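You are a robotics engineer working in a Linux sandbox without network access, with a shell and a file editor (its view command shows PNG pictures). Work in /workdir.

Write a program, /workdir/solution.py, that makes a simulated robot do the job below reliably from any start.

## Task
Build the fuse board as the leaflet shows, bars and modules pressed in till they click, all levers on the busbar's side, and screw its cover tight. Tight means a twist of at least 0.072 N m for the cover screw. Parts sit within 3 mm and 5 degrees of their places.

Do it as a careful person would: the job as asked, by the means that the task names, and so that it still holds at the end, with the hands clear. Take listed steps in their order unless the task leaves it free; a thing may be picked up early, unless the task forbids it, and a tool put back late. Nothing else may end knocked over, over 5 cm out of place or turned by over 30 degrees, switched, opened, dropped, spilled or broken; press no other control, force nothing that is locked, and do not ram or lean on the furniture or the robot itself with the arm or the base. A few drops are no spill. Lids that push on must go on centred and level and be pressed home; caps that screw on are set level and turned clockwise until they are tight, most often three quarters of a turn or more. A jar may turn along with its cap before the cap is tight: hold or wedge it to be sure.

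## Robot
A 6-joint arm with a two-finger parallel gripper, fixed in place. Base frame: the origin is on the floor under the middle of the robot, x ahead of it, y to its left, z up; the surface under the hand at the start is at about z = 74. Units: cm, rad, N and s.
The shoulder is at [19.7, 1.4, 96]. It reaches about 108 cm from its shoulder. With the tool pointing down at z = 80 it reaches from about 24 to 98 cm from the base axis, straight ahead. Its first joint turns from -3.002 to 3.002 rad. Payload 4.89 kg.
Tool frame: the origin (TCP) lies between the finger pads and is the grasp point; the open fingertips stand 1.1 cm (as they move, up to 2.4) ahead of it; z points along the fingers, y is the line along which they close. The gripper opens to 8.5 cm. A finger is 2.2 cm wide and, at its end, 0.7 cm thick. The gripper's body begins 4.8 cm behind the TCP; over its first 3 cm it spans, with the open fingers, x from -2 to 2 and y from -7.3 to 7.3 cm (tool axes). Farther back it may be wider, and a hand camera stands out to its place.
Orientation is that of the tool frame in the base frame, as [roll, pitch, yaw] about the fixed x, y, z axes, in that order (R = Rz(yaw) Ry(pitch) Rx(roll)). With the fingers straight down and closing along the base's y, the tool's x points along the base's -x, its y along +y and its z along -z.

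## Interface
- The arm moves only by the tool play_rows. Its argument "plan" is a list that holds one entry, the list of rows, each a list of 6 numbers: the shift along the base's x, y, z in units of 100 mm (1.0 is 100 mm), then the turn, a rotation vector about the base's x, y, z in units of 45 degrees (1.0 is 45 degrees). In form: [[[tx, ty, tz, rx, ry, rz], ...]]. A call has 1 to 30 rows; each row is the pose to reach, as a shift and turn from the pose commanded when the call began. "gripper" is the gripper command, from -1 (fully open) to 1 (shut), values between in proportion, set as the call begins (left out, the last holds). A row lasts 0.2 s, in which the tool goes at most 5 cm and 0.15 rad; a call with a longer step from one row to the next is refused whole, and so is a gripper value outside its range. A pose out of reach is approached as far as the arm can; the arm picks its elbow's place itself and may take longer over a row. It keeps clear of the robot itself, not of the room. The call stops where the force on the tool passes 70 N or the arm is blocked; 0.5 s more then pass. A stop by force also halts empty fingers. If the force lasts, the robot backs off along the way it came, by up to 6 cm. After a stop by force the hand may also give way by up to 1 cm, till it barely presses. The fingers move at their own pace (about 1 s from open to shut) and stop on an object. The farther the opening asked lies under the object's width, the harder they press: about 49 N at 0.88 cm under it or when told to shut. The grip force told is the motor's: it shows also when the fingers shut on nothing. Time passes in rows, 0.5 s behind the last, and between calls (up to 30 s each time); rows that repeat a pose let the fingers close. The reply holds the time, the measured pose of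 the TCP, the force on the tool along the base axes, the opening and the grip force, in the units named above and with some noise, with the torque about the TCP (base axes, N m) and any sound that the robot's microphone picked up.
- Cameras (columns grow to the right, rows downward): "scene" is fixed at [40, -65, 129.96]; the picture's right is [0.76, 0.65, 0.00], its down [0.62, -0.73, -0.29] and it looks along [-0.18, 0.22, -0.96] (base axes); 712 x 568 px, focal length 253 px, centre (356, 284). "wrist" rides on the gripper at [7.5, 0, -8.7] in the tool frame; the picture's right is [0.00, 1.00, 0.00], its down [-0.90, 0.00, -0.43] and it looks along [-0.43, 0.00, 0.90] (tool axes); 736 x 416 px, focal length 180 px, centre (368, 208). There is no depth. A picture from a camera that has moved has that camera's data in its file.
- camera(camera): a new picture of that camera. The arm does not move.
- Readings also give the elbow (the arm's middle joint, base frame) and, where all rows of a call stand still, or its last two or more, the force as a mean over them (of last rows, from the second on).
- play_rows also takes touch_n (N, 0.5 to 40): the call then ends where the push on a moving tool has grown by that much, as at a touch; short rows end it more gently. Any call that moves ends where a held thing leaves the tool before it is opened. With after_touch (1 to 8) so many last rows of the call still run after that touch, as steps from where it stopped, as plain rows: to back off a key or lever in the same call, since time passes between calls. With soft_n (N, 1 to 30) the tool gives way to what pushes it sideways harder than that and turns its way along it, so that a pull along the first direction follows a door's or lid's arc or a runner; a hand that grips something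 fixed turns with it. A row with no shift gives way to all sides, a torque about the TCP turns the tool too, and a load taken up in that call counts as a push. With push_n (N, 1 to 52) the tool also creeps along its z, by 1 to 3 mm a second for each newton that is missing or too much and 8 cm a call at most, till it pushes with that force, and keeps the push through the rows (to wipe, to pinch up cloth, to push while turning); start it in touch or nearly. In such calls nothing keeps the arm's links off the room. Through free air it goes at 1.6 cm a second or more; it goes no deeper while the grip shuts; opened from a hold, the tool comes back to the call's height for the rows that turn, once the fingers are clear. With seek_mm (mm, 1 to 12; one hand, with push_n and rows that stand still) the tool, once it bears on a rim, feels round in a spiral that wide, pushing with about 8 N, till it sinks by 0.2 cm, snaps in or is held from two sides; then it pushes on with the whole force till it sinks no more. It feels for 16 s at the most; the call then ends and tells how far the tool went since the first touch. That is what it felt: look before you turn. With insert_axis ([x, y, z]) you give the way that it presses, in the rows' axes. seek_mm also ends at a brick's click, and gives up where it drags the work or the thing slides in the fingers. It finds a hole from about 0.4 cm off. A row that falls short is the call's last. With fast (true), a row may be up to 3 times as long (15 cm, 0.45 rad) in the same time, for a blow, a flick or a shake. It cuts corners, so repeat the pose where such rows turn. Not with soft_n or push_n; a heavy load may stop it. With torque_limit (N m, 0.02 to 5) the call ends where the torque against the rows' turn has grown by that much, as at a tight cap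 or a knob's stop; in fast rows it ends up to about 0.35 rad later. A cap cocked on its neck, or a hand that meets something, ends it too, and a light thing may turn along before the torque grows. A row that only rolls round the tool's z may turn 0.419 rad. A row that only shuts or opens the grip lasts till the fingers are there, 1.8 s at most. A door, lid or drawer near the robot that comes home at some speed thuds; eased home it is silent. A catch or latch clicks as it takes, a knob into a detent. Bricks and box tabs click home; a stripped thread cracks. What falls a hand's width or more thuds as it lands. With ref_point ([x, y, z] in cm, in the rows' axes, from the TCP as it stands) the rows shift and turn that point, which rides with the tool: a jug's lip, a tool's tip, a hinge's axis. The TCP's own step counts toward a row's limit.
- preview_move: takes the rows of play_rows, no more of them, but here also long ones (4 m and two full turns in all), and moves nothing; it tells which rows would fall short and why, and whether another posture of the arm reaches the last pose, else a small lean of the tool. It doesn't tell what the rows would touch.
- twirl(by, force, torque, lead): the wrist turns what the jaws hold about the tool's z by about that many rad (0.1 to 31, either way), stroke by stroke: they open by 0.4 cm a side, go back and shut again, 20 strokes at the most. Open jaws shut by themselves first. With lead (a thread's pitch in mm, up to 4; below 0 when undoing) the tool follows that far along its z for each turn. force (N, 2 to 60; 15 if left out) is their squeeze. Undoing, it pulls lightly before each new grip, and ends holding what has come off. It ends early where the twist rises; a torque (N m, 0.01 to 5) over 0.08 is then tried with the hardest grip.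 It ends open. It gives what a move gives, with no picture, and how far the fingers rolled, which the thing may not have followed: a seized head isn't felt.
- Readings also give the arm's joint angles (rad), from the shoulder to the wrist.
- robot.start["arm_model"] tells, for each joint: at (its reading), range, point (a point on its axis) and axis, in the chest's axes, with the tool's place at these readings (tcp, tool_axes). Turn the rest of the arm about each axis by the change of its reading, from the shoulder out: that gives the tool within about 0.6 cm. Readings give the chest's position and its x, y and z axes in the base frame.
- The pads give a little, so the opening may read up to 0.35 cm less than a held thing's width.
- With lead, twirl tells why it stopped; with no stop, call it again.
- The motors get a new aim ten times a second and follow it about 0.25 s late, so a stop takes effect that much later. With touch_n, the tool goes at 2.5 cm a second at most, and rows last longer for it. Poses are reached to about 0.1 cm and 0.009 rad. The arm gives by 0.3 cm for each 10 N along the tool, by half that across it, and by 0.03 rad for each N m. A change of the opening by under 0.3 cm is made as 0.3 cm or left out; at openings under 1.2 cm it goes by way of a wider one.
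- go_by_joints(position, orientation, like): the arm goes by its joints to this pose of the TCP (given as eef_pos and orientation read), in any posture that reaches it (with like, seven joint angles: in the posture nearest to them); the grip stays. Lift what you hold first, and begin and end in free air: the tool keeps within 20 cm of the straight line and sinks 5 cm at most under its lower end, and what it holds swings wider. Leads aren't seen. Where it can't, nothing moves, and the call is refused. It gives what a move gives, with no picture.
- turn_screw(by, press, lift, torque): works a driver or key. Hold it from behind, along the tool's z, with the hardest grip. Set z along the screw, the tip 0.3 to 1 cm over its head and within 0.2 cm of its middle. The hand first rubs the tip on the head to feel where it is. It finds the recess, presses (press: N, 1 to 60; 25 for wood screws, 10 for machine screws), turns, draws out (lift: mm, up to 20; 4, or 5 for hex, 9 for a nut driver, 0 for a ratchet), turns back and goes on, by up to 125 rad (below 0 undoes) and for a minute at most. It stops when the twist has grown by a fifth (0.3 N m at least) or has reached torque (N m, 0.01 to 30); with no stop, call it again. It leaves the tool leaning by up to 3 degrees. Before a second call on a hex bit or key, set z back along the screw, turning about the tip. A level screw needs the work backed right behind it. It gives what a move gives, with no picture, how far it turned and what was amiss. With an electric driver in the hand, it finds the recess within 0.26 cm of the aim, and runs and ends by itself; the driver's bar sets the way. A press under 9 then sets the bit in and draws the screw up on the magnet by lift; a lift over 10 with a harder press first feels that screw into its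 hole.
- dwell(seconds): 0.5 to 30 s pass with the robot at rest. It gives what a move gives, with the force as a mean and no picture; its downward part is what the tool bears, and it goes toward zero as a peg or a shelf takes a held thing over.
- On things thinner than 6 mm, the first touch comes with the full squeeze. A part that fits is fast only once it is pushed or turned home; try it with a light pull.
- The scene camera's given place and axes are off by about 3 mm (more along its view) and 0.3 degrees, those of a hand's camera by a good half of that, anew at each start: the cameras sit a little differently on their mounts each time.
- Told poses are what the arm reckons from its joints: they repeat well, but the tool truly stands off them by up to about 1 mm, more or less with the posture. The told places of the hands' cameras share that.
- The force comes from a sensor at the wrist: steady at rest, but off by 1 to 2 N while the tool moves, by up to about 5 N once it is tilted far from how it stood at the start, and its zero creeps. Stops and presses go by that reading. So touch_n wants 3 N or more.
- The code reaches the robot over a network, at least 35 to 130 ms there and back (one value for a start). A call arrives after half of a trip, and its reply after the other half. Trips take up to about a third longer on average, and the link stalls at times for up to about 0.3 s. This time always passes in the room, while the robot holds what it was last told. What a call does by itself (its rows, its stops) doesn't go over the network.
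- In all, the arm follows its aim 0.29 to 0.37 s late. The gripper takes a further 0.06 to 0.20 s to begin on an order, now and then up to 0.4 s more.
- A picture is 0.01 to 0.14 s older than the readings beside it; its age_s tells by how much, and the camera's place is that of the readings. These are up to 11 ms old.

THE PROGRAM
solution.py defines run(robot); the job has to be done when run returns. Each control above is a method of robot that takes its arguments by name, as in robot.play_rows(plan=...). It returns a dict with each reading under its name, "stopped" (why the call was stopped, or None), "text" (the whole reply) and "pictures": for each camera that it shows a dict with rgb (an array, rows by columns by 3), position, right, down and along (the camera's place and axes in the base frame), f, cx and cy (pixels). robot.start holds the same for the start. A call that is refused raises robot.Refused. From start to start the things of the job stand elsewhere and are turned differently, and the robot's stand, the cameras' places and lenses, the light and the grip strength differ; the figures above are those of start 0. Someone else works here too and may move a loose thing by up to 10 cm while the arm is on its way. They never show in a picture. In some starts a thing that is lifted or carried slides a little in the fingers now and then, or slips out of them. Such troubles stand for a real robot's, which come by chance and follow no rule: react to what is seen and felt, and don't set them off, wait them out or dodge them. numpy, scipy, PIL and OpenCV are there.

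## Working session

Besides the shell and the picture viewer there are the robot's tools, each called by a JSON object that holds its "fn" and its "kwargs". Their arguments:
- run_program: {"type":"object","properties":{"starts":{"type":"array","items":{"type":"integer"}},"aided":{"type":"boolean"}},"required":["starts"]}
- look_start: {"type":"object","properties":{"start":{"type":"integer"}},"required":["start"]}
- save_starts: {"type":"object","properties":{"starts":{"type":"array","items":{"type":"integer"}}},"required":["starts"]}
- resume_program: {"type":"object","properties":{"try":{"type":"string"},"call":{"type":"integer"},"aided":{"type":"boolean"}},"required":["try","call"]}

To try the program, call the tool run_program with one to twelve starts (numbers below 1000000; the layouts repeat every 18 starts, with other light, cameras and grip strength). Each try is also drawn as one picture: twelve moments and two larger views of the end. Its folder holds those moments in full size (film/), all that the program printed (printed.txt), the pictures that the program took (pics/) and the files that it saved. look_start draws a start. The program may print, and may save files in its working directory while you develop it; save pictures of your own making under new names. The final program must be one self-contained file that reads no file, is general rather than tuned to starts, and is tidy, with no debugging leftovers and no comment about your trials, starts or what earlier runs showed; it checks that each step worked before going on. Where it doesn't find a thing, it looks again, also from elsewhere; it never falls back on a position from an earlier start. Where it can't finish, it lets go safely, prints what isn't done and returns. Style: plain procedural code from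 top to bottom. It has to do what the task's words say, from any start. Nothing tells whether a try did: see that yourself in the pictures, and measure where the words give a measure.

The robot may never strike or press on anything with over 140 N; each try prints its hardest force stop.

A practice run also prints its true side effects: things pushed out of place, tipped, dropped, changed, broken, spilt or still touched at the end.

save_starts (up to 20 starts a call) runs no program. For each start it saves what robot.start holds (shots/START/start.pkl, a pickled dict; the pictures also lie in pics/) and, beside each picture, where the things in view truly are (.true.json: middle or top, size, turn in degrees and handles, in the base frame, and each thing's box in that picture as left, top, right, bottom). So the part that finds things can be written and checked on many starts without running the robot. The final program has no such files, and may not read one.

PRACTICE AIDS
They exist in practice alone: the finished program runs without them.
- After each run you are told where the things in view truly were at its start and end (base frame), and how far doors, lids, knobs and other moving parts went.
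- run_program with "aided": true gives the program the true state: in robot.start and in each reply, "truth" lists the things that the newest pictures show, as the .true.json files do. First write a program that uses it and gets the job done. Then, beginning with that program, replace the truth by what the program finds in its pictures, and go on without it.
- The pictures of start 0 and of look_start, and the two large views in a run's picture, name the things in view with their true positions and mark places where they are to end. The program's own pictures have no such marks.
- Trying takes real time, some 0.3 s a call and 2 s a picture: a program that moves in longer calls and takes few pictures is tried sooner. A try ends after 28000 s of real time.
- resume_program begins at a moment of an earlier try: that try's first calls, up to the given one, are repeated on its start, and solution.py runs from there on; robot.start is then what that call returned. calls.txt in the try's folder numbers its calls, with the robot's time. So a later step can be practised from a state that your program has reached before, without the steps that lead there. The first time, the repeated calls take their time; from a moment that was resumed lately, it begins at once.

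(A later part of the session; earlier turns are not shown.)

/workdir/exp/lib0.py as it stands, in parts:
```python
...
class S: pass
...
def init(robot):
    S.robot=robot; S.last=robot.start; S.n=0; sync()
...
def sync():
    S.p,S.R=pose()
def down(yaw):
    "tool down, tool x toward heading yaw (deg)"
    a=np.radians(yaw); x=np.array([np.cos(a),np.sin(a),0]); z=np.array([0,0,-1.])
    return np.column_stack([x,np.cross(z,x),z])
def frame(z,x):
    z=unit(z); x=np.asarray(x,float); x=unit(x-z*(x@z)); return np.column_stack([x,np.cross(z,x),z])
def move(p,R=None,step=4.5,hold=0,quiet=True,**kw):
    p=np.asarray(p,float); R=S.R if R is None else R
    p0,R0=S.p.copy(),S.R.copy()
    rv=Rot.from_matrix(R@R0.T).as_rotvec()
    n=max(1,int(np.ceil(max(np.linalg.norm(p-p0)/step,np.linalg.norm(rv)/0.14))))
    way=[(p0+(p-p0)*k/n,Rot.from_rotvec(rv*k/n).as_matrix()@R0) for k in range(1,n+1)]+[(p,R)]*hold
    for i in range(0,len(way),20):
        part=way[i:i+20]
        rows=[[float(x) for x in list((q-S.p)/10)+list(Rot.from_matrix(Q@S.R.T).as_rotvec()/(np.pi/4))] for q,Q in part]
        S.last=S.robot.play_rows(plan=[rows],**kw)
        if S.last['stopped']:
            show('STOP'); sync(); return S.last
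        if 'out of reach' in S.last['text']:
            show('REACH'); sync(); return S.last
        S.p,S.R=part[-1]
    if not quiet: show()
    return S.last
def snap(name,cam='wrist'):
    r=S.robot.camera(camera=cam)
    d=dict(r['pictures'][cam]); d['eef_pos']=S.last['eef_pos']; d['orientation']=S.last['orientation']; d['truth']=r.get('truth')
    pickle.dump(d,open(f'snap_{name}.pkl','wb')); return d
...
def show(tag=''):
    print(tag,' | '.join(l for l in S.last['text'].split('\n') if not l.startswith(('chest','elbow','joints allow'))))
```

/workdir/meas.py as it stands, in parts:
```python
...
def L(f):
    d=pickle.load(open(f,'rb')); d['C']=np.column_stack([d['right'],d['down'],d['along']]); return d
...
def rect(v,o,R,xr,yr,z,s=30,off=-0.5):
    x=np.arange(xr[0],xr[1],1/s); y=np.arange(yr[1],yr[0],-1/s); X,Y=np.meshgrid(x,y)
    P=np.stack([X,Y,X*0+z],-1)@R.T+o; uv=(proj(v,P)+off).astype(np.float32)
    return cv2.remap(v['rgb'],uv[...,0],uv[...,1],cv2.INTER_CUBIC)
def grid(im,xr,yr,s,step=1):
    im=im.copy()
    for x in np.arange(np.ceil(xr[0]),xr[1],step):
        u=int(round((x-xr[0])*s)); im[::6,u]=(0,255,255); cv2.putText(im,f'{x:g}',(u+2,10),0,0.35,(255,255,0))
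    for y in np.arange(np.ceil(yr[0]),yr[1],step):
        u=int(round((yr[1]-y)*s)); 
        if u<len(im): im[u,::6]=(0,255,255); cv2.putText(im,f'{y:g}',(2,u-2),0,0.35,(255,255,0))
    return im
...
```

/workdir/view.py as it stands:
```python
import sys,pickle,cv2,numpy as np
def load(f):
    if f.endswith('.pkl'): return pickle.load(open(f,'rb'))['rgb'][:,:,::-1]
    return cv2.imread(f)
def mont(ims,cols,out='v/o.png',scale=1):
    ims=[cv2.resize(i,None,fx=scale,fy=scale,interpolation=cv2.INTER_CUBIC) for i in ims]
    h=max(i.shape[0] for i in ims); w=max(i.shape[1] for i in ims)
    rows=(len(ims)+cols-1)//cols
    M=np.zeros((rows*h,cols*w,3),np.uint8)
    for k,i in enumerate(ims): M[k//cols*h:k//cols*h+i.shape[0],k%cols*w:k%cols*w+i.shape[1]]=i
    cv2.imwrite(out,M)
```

View /workdir/v/o.png

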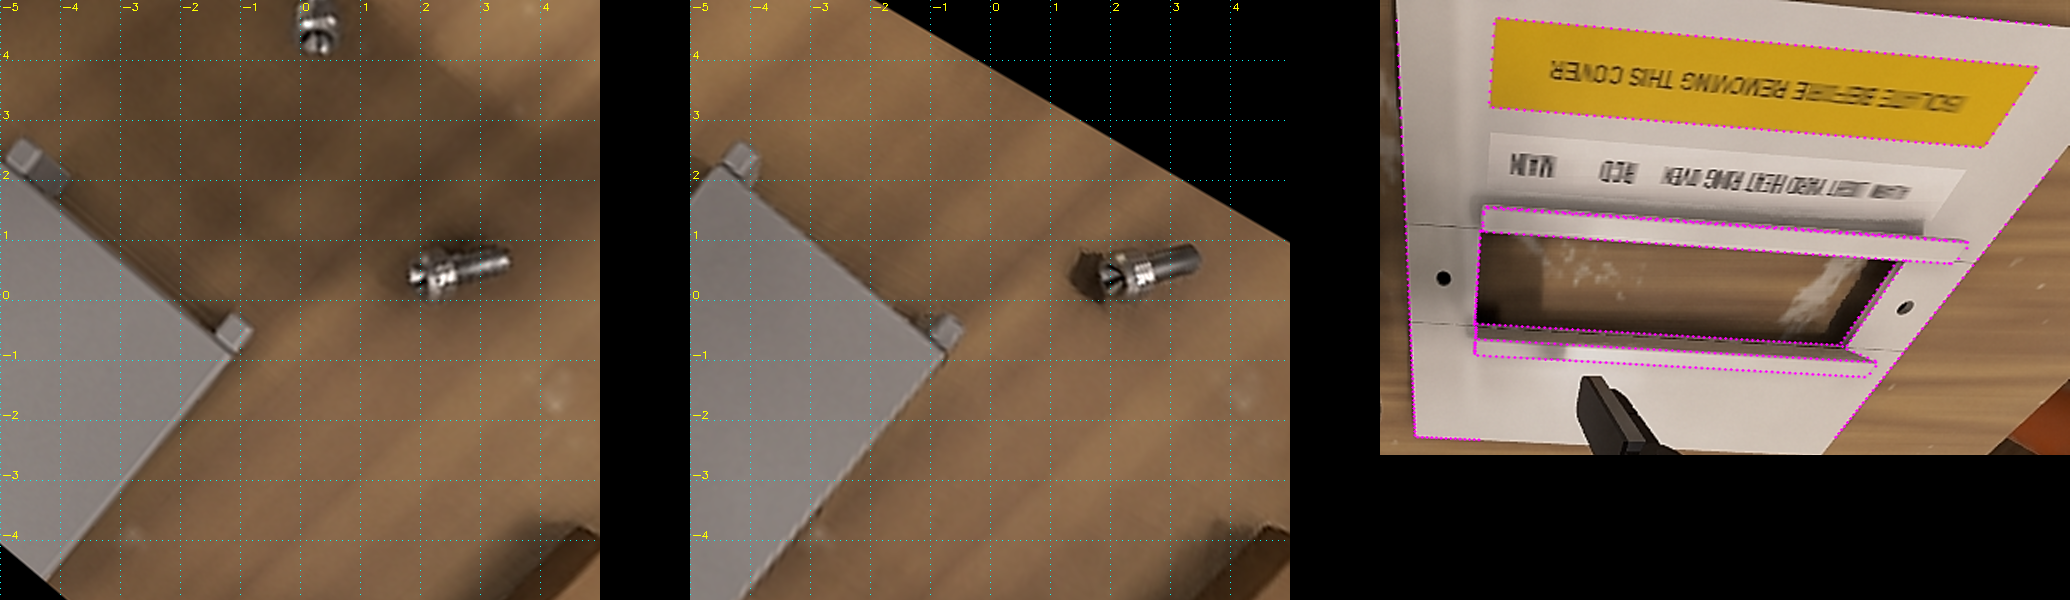

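```bash
cd /workdir
cat > exp/e3.py <<'EOF'
def grip(g,n=1):
    S.last=S.robot.play_rows(plan=[[[0]*6]*n],gripper=g); return S.last
def run(robot):
    init(robot)
    h=np.radians(-52); d=np.array([np.cos(h),np.sin(h),0]); t=np.array([-d[1],d[0],0])
    move([50,-55,110],down(128))
    R=frame(d,[0,0,-1])
    move([52,-62,120],R,hold=2,quiet=False); snap('g0','scene')
    for i,g in enumerate((0.,1.)):
        grip(g); show(); snap(f'g{i+1}','scene'); snap(f'w{i+1}')
    move(S.p,frame(d,t),hold=2); snap('g3','scene')
    move([40,-55,110],down(128))
    move([33,-40,100],down(128))
    move([39,-41,80],down(128))
    for g in (1,0.8,0.6,0.3,0,-0.3,-0.6,-0.8,-1):
        move([39,-41,77.2]); grip(g); w=S.last['gripper_width']
        move([39,-41,74.5],step=0.2,touch_n=4)
        S.last=robot.dwell(seconds=0.5)
        print('g',g,'w',w,'tip',round(S.last['eef_pos'][2]-74,2),S.last['contact_force'])
    move([39,-41,90])
EOF
sed -i "s/show('STOP'); sync()/(None if 'touch_n' in kw and quiet else show('STOP')); sync()/" exp/lib0.py
cat exp/lib0.py exp/e3.py > solution.py
```

```text
(no output)
```

{"fn": "run_program", "kwargs": {"starts": [4]}}

```text
start 4: the program ran to its end; ended at 73 s after 51 calls; force stops 0; side effects: none; picture: runs/006_start4/film.png
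truly, at the start (base frame, cm): fuse board case middle [65.3, -38.3, 77.7], turned -134.0 degrees; cable entry middle [45.1, -35.2, 75.7], turned -117.0 degrees; cable entry middle [52.2, -23.3, 75.7], turned 178.0 degrees; fuse board cover middle [91.8, -19.6, 75.3], turned -138.0 degrees; earth bar middle [19.9, -64.3, 74.6], turned 5.0 degrees; neutral bar middle [55.7, -77.4, 74.6], turned -55.0 degrees; busbar middle [33.8, -48.7, 74.6], turned -159.0 degrees; main switch middle [52.5, -53.6, 77.9], turned 52.0 degrees; earth leakage switch middle [58.4, -67.5, 75.8], turned -57.0 degrees; orange lever breaker middle [29.8, -67.5, 77.9], turned -132.0 degrees; orange lever breaker middle [48.0, -58.6, 77.9], turned -134.0 degrees; blue lever breaker middle [41.2, -58.2, 77.9], turned -132.0 degrees; blue lever breaker middle [36.8, -76.9, 77.9], turned -101.0 degrees; green lever breaker middle [45.3, -67.8, 77.9], turned -140.0 degrees; green lever breaker middle [34.3, -63.4, 77.9], turned -131.0 degrees; blanking module middle [58.2, -17.7, 74.9], turned -130.0 degrees
truly, at the end (base frame, cm): fuse board case middle [65.3, -38.3, 77.7], turned -134.0 degrees; cable entry middle [45.1, -35.2, 75.7], turned -117.0 degrees; cable entry middle [52.2, -23.3, 75.7], turned 178.0 degrees; fuse board cover middle [91.8, -19.6, 75.3], turned -138.0 degrees; earth bar middle [19.9, -64.3, 74.6], turned 5.0 degrees; neutral bar middle [55.7, -77.4, 74.6], turned -55.0 degrees; busbar middle [33.8, -48.7, 74.6], turned -159.0 degrees; main switch middle [52.5, -53.6, 77.9], turned 52.0 degrees; earth leakage switch middle [58.4, -67.5, 75.8], turned -57.0 degrees; orange lever breaker middle [29.8, -67.5, 77.9], turned -132.0 degrees; orange lever breaker middle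 [48.0, -58.6, 77.9], turned -134.0 degrees; blue lever breaker middle [41.2, -58.2, 77.9], turned -132.0 degrees; blue lever breaker middle [36.8, -76.9, 77.9], turned -101.0 degrees; green lever breaker middle [45.3, -67.8, 77.9], turned -140.0 degrees; green lever breaker middle [34.3, -63.4, 77.9], turned -131.0 degrees; blanking module middle [58.2, -17.7, 74.9], turned -130.0 degrees
 t: 5.9 | eef_pos: [52.01, -61.98, 119.99] | orientation: [1.313, 1.567, 0.401] | contact_force: [7.0, 2.8, -0.3] | mean force: [6.32, 2.55, 0.51] | torque: [-0.05, 0.03, -0.93] | gripper_width: 8.53 | grip_force: 0.0 | joint angles: [-1.197, 0.489, 0.0, 1.728, 3.787, 1.283, 0.003]
 t: 7.6 | eef_pos: [52.01, -61.98, 119.98] | orientation: [1.393, 1.567, 0.483] | contact_force: [6.8, 2.5, -0.1] | mean force: [6.94, 2.46, -0.13] | torque: [-0.02, 0.05, -0.9] | gripper_width: 4.28 | grip_force: 0.1 | joint angles: [-1.197, 0.489, 0.0, 1.728, 3.787, 1.283, 0.003]
 t: 9.6 | eef_pos: [52.01, -61.98, 119.98] | orientation: [1.396, 1.567, 0.485] | contact_force: [6.9, 2.5, 0.0] | mean force: [6.95, 2.43, -0.08] | torque: [0.0, 0.07, -0.9] | gripper_width: 0.0 | grip_force: 34.2 | joint angles: [-1.197, 0.489, 0.0, 1.728, 3.787, 1.283, 0.003]
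g 1 w 0.0 tip 2.41 [0.1, 0.1, 1.2]
g 0.8 w 0.82 tip 2.46 [0.5, -0.4, 0.9]
g 0.6 w 1.67 tip 2.45 [0.4, 0.1, 1.0]
g 0.3 w 2.99 tip 2.38 [1.3, 0.0, 0.6]
g 0 w 4.28 tip 2.24 [0.3, 0.3, 0.8]
g -0.3 w 5.47 tip 2.03 [-0.1, -0.4, 1.1]
g -0.6 w 6.8 tip 1.71 [-0.5, 0.8, 1.9]
g -0.8 w 7.68 tip 1.44 [0.5, 0.1, 1.1]
g -1 w 8.47 tip 1.12 [-0.5, -0.7, 1.8]
```

```bash
cd /workdir; python3 -c "
from meas import *
from view import mont
ims=[]
for k in range(4):
    v=L(f'runs/006_start4/snap_g{k}.pkl'); R=Rot.from_euler('xyz',v['orientation']).as_matrix(); o=np.array(v['eef_pos'])
    if k<3: A=np.column_stack([R[:,2],R[:,1],-R[:,0]])
    else: A=np.column_stack([R[:,2],R[:,0],R[:,1]])
    yr=(-9,9) if k<3 else (-6,12)
    im=rect(v,o,A,(-22,4),yr,0,32); im=(255*(im/255.)**0.6).astype(np.uint8)
    ims.append(grid(im,(-22,4),yr,32)[:,:,::-1])
mont(ims,2)
"
```

```text
(no output)
```

View /workdir/v/o.png

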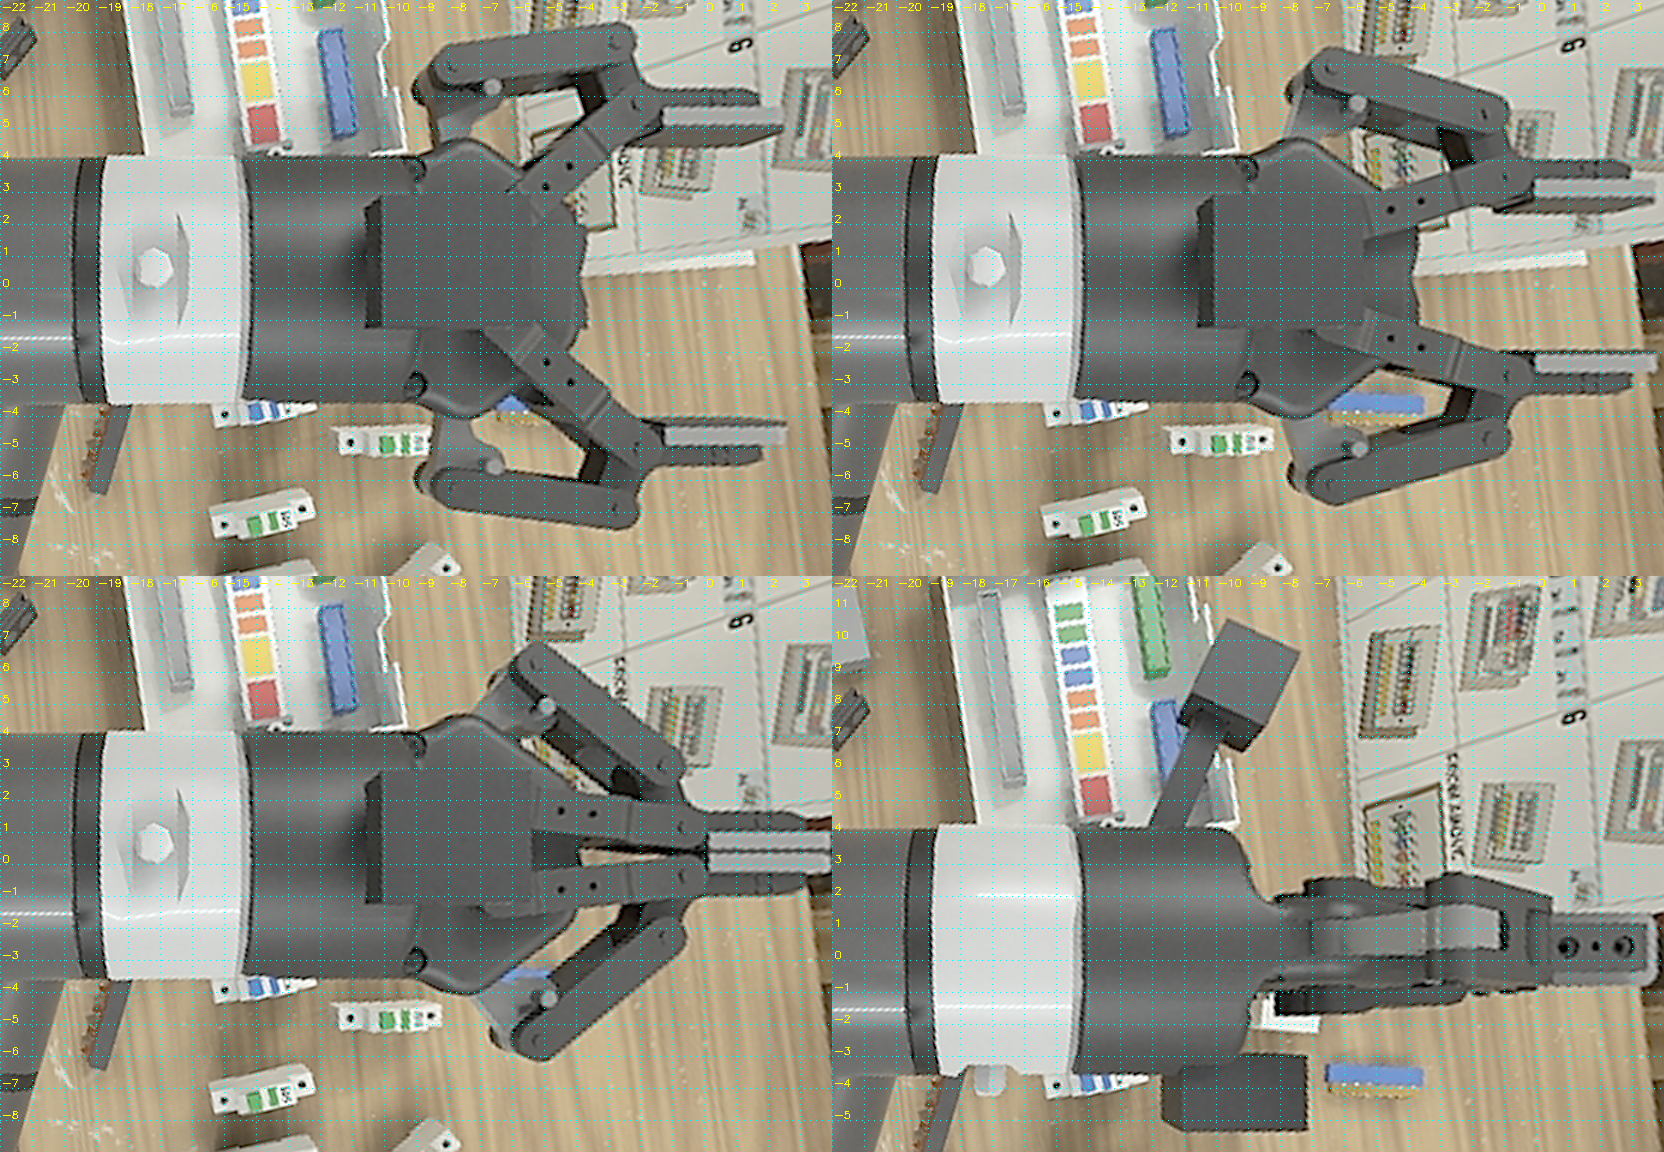

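```bash
cd /workdir
cat >> exp/lib0.py <<'EOF'
def tip(w): return 2.46-(5.715-np.sqrt(5.715**2-((w-1.1)/2)**2))
def grip(w,n=1):
    S.last=S.robot.play_rows(plan=[[[0]*6]*n],gripper=float(np.clip(1-w/4.26,-1,1))); return S.last
def Rz(a): return Rot.from_euler('z',a,degrees=True).as_matrix()
def brief(tag=''):
    r=S.last
    extra=[l for l in r['text'].split('\n') if not l.startswith(('chest','elbow','joint','t:','eef','orient','contact','torque','gripper_w','grip_f','mean','stops so'))]
    print(tag,r['eef_pos'],'F',r.get('mean force',r['contact_force']),'T',r['torque'],'w',r['gripper_width'],r['grip_force'],[e[:150] for e in extra])
def truth(name,near=None):
    r=S.robot.camera(camera='wrist')
    for t in r.get('truth',[]):
        if name in t['name'] and (near is None or np.hypot(*(np.array(t['centre'][:2])-near[:2]))<4):
            print('   TRUTH',t['name'],t['centre'],'case',((np.array(t['centre'])-CO)@CR).round(2),t['yaw'],t['tilt'])
def turn(yaw,z=None):
    while True:
        cur=np.degrees(np.arctan2(S.R[1,0],S.R[0,0])); cur=(cur+40)%360-40
        if abs(yaw-cur)<170: break
        move(S.p,down(cur+np.sign(yaw-cur)*90))
def goto(p,R,safe=95):
    move([S.p[0],S.p[1],max(safe,S.p[2])]); move([p[0],p[1],max(safe,p[2])],R); move(p,R,hold=1)
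def push(n,rows=5,**kw):
    S.last=S.robot.play_rows(plan=[[[0]*6]*rows],push_n=n,**kw); brief(f'push{n}'); sync()
CO=np.array([65.39,-38.32,74]); CR=Rz(-134.04)
EOF
cat > exp/e4.py <<'EOF'
def module(x,y,yaw,slot,off,err,name):
    "off: grip offset along module x"
    M=Rz(yaw); p=np.array([x,y,74])+M@[off,0,5.0+2.23]
    flip=np.cos(np.radians(yaw-226))<0
    grip(6); goto(p,down(yaw%360)); grip(3,2); brief('grip')
    tgt=CO+CR@[slot+off+err[0],err[1],2.56+5+2.23]
    goto(tgt+[0,0,2.2],down(225.96),safe=93); snap(name)
    move(tgt+[0,0,-0.5],step=0.15,touch_n=4); brief('touch'); print(S.p[2]-tgt[2])
    for n in (10,20,30,40):
        push(n,3); print(round(S.p[2]-tgt[2],2))
        if 'click' in S.last['text']: break
    move(S.p+[0,0,0.6],step=0.1,touch_n=4); brief('pull');print(round(S.p[2]-tgt[2],2))
    grip(6); move(S.p+[0,0,5]); truth(name[:4],tgt)
def run(robot):
    init(robot)
    module(52.47,-53.63,51.45,8.1,0,(0,0),'main')
    module(48.0,-58.6,226,2.7-0,-.35,(-0.1,0.1),'orange')
    module(41.25,-58.19,227.5,-0.9,-.35,(-0.2,-0.2),'blue')
    module(45.3,-67.8,220,-6.3,-.35,(0.5,0.0),'green')
    # entry
    p=np.array([45.18,-35.15,74+1.6+2.45]); grip(3); goto(p,down(243.3-90+90)); grip(0,2); brief('grip')
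    tgt=CO+CR@[6,9.865,4.0+1.6+2.45]
    goto(tgt+[0,0,4.2],down(225.96),safe=93); snap('entry')
    move(tgt+[0,0,-0.5],step=0.15,touch_n=4); brief('touch'); print(S.p[2]-tgt[2])
    for n in (10,20):
        push(n,3); print(round(S.p[2]-tgt[2],2))
    grip(3); move(S.p+[0,0,5]); truth('cable',tgt); snap('entry2')
EOF
cat exp/lib0.py exp/e4.py > solution.py
```

```text
(no output)
```

{"fn": "run_program", "kwargs": {"starts": [4], "aided": true}}

```text
start 4: the program ran to its end; ended at 141 s after 90 calls; force stops 0; side effects: none; picture: runs/007_start4/film.png
truly, at the start (base frame, cm): fuse board case middle [65.3, -38.3, 77.7], turned -134.0 degrees; cable entry middle [45.1, -35.2, 75.7], turned -117.0 degrees; cable entry middle [52.2, -23.3, 75.7], turned 178.0 degrees; fuse board cover middle [91.8, -19.6, 75.3], turned -138.0 degrees; earth bar middle [19.9, -64.3, 74.6], turned 5.0 degrees; neutral bar middle [55.7, -77.4, 74.6], turned -55.0 degrees; busbar middle [33.8, -48.7, 74.6], turned -159.0 degrees; main switch middle [52.5, -53.6, 77.9], turned 52.0 degrees; earth leakage switch middle [58.4, -67.5, 75.8], turned -57.0 degrees; orange lever breaker middle [29.8, -67.5, 77.9], turned -132.0 degrees; orange lever breaker middle [48.0, -58.6, 77.9], turned -134.0 degrees; blue lever breaker middle [41.2, -58.2, 77.9], turned -132.0 degrees; blue lever breaker middle [36.8, -76.9, 77.9], turned -101.0 degrees; green lever breaker middle [45.3, -67.8, 77.9], turned -140.0 degrees; green lever breaker middle [34.3, -63.4, 77.9], turned -131.0 degrees; blanking module middle [58.2, -17.7, 74.9], turned -130.0 degrees
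truly, at the end (base frame, cm): fuse board case middle [65.4, -38.3, 77.7], turned -134.0 degrees; cable entry middle [68.4, -49.5, 79.7], turned -134.0 degrees; cable entry middle [52.2, -23.3, 75.7], turned 178.0 degrees; fuse board cover middle [91.8, -19.6, 75.3], turned -138.0 degrees; earth bar middle [19.9, -64.3, 74.6], turned 5.0 degrees; neutral bar middle [55.7, -77.4, 74.6], turned -55.0 degrees; busbar middle [33.8, -48.7, 74.6], turned -159.0 degrees; main switch middle [59.8, -44.1, 80.4], turned -134.0 degrees; earth leakage switch middle [58.4, -67.5, 75.8], turned -57.0 degrees; orange lever breaker middle [29.8, -67.5, 77.9], turned -132.0 degrees; orange lever breaker middle [63.4, -40.4, 80.4], turned -134.0 degrees; blue lever breaker middle [66.2, -37.5, 80.4], turned -134.0 degrees; blue lever breaker middle [36.8, -76.9, 77.9], turned -101.0 degrees; green lever breaker middle [69.3, -34.1, 80.4], turned -134.0 degrees; green lever breaker middle [34.3, -63.4, 77.9], turned -131.0 degrees; blanking module middle [58.2, -17.7, 74.9], turned -130.0 degrees
ow 8: the force on the tool changed by as much as was asked; the commanded pose now lies on the row's line, as far along as the tool got"]
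-0.3599999999999852
push10 [66.34, -37.21, 83.42] F [0.08, 0.88, 7.1] T [0.06, 0.18, -0.05] w 4.49 45.1 []
-0.37
push20 [66.35, -37.22, 83.42] F [-0.78, 1.82, 16.81] T [-0.12, 0.18, -0.08] w 4.49 44.7 []
-0.37
push30 [66.36, -37.23, 83.42] F [-1.07, 2.39, 26.6] T [0.17, 0.13, 0.02] w 4.49 44.6 []
-0.37
push40 [66.36, -37.24, 83.42] F [-2.34, 3.66, 35.97] T [0.27, 0.81, -0.08] w 4.49 44.8 []
-0.37
pull [66.36, -37.24, 83.42] F [-0.6, 0.3, 3.6] T [0.01, -0.01, -0.01] w 4.49 45.2 ["stopped in row 1: the force on the tool changed by as much as was asked; the commanded pose now lies on the row's line, as far along as the tool got"]
-0.37
   TRUTH blue lever breaker [66.1, -37.5, 80.4] case [-1.08 -0.06  6.4 ] -134.0 0
grip [45.49, -67.54, 81.14] F [0.07, -0.64, 0.64] T [0.07, -0.01, 0.02] w 4.49 44.8 []
touch [69.56, -33.89, 83.63] F [1.3, -0.4, 0.8] T [-0.01, 0.1, 0.0] w 4.49 44.6 ["stopped in row 19: the force on the tool changed by as much as was asked; the commanded pose now lies on the row's line, as far along as the tool got"]
-0.1599999999999966
push10 [69.58, -33.87, 83.63] F [-1.08, 0.09, 7.03] T [0.0, 0.23, -0.02] w 4.49 45.1 []
-0.16
push20 [69.56, -33.89, 83.63] F [-3.31, 1.97, 16.59] T [0.19, 0.22, 0.02] w 4.49 44.9 []
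-0.16
push30 [69.57, -33.89, 83.63] F [-6.15, 3.41, 26.55] T [0.33, 0.68, 0.01] w 4.49 44.7 []
-0.16
push40 [69.58, -33.89, 83.61] F [-8.59, 5.7, 36.28] T [0.42, 0.24, -0.07] w 4.49 45.0 []
-0.18
pull [69.59, -33.9, 83.6] F [-0.5, -1.0, 1.0] T [0.02, -0.12, 0.0] w 4.49 44.7 ["stopped in row 5: the force on the tool changed by as much as was asked; the commanded pose now lies on the row's line, as far along as the tool got"]
-0.19
   TRUTH green lever breaker [69.3, -34.1, 80.4] case [-5.75 -0.12  6.4 ] -134.0 0
grip [45.19, -35.14, 77.98] F [0.29, 0.32, 0.71] T [-0.1, 0.05, 0.0] w 1.39 44.8 []
touch [68.36, -49.41, 82.01] F [0.3, -0.8, 1.5] T [0.1, 0.01, -0.01] w 1.39 44.7 ["stopped in row 11: the force on the tool changed by as much as was asked; the commanded pose now lies on the row's line, as far along as the tool got"]
-0.03999999999999204
push10 [68.36, -49.42, 82.0] F [-1.43, 0.2, 7.8] T [0.21, 0.04, 0.02] w 1.39 45.3 []
-0.05
push20 [68.39, -49.44, 82.0] F [-3.32, 1.81, 17.32] T [0.31, 0.03, 0.06] w 1.39 44.8 []
-0.05
   TRUTH cable entry [68.4, -49.5, 79.7] case [5.94 9.94 5.7 ] -134.0 0
```

```bash
cd /workdir; head -32 $(ls -d runs/*|tail -1)/printed.txt | cut -c1-260
```

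```text
grip [52.51, -53.61, 81.24] F [0.11, 0.85, 1.05] T [-0.09, 0.06, 0.0] w 4.49 45.2 []
touch [59.73, -44.18, 83.89] F [-0.9, -0.8, -1.6] T [-0.01, 0.05, -0.01] w 4.49 44.6 ["stopped in row 18: the force on the tool changed by as much as was asked; the commanded pose now lies on the row's line, as far along as the tool got"]
0.10000000000000853
push10 [59.75, -44.19, 83.87] F [-2.49, -0.02, 7.54] T [0.0, 0.15, 0.0] w 4.49 45.2 []
0.08
push20 [59.77, -44.21, 83.85] F [-3.84, 1.23, 16.18] T [0.12, 0.29, 0.03] w 4.49 44.8 []
0.06
push30 [59.66, -44.22, 83.75] F [-8.2, 2.85, 24.59] T [0.12, 0.15, 0.04] w 4.49 44.7 ['heard: snap']
-0.04
push40 [59.66, -44.22, 83.75] F [-8.1, 4.92, 35.23] T [0.25, 0.26, 0.01] w 4.49 44.7 []
-0.04
pull [59.66, -44.22, 83.75] F [-6.1, 3.4, 25.7] T [0.05, 0.21, 0.01] w 4.49 45.0 []
0.56
   TRUTH main switch [59.7, -44.1, 80.4] case [ 8.11 -0.07  6.4 ] -134.0 0
grip [48.4, -58.45, 80.92] F [-0.99, 4.32, 31.79] T [-0.59, -0.57, 0.09] w 4.49 44.4 []
touch [63.95, -39.91, 83.68] F [-0.2, 0.2, -0.4] T [0.0, -0.02, 0.0] w 4.49 43.9 ["stopped in row 6: the force on the tool changed by as much as was asked; the commanded pose now lies on the row's line, as far along as the tool got"]
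-0.10999999999998522
push10 [63.97, -39.89, 83.53] F [-1.68, 2.32, 7.98] T [0.06, 0.18, 0.02] w 4.49 43.7 []
-0.26
push20 [63.97, -39.88, 83.52] F [-3.25, 4.11, 17.21] T [0.07, 0.23, 0.02] w 4.49 44.2 []
-0.27
push30 [63.97, -39.88, 83.52] F [-6.07, 6.59, 27.01] T [0.16, 0.3, 0.02] w 4.49 44.1 []
-0.27
push40 [63.97, -39.88, 83.52] F [-9.19, 9.37, 37.19] T [0.2, 0.39, 0.02] w 4.49 43.7 []
-0.27
pull [63.97, -39.88, 83.52] F [-5.7, 5.9, 27.5] T [0.16, 0.23, 0.02] w 4.49 44.2 []
0.33
   TRUTH orange lever breaker [63.4, -40.4, 80.4] case [2.88 0.02 6.4 ] -134.0 0
grip [41.5, -58.06, 80.9] F [-3.36, 5.52, 34.8] T [-0.13, -0.34, -0.03] w 4.49 45.0 []
touch [66.32, -37.2, 83.43] F [0.6, -0.1, 1.3] T [-0.01, 0.09, -0.03] w 4.49 44.5 ["stopped in row 8: the force on the tool changed by as much as was asked; the commanded pose now lies on the row's line, as far along as the tool got"]
-0.3599999999999852
push10 [66.34, -37.21, 83.42] F [0.08, 0.88, 7.1] T [0.06, 0.18, -0.05] w 4.49 45.1 []
```

```bash
cd /workdir; head -20 runs/007_start4/calls.txt | cut -c1-200; grep -n -i "snap\|heard" runs/007_start4/calls.txt | head; python3 -c "
from view import *
mont([load(f'runs/007_start4/snap_{k}.pkl')[60:416,170:570] for k in ('main','blue','entry')],3,scale=1.5)
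"
```

```text
1 1.3 s play_rows
2 2.3 s play_rows
3 6.5 s play_rows
4 8.3 s play_rows
5 10.1 s play_rows
6 11.4 s play_rows
7 16.2 s play_rows
8 17.4 s play_rows
9 18.8 s play_rows
10 18.9 s camera
11 23.0 s play_rows
12 24.4 s play_rows
13 25.8 s play_rows
14 27.2 s play_rows
15 28.5 s play_rows
16 30.5 s play_rows
17 32.7 s play_rows
18 33.9 s play_rows
19 34.0 s camera
20 35.0 s play_rows
```

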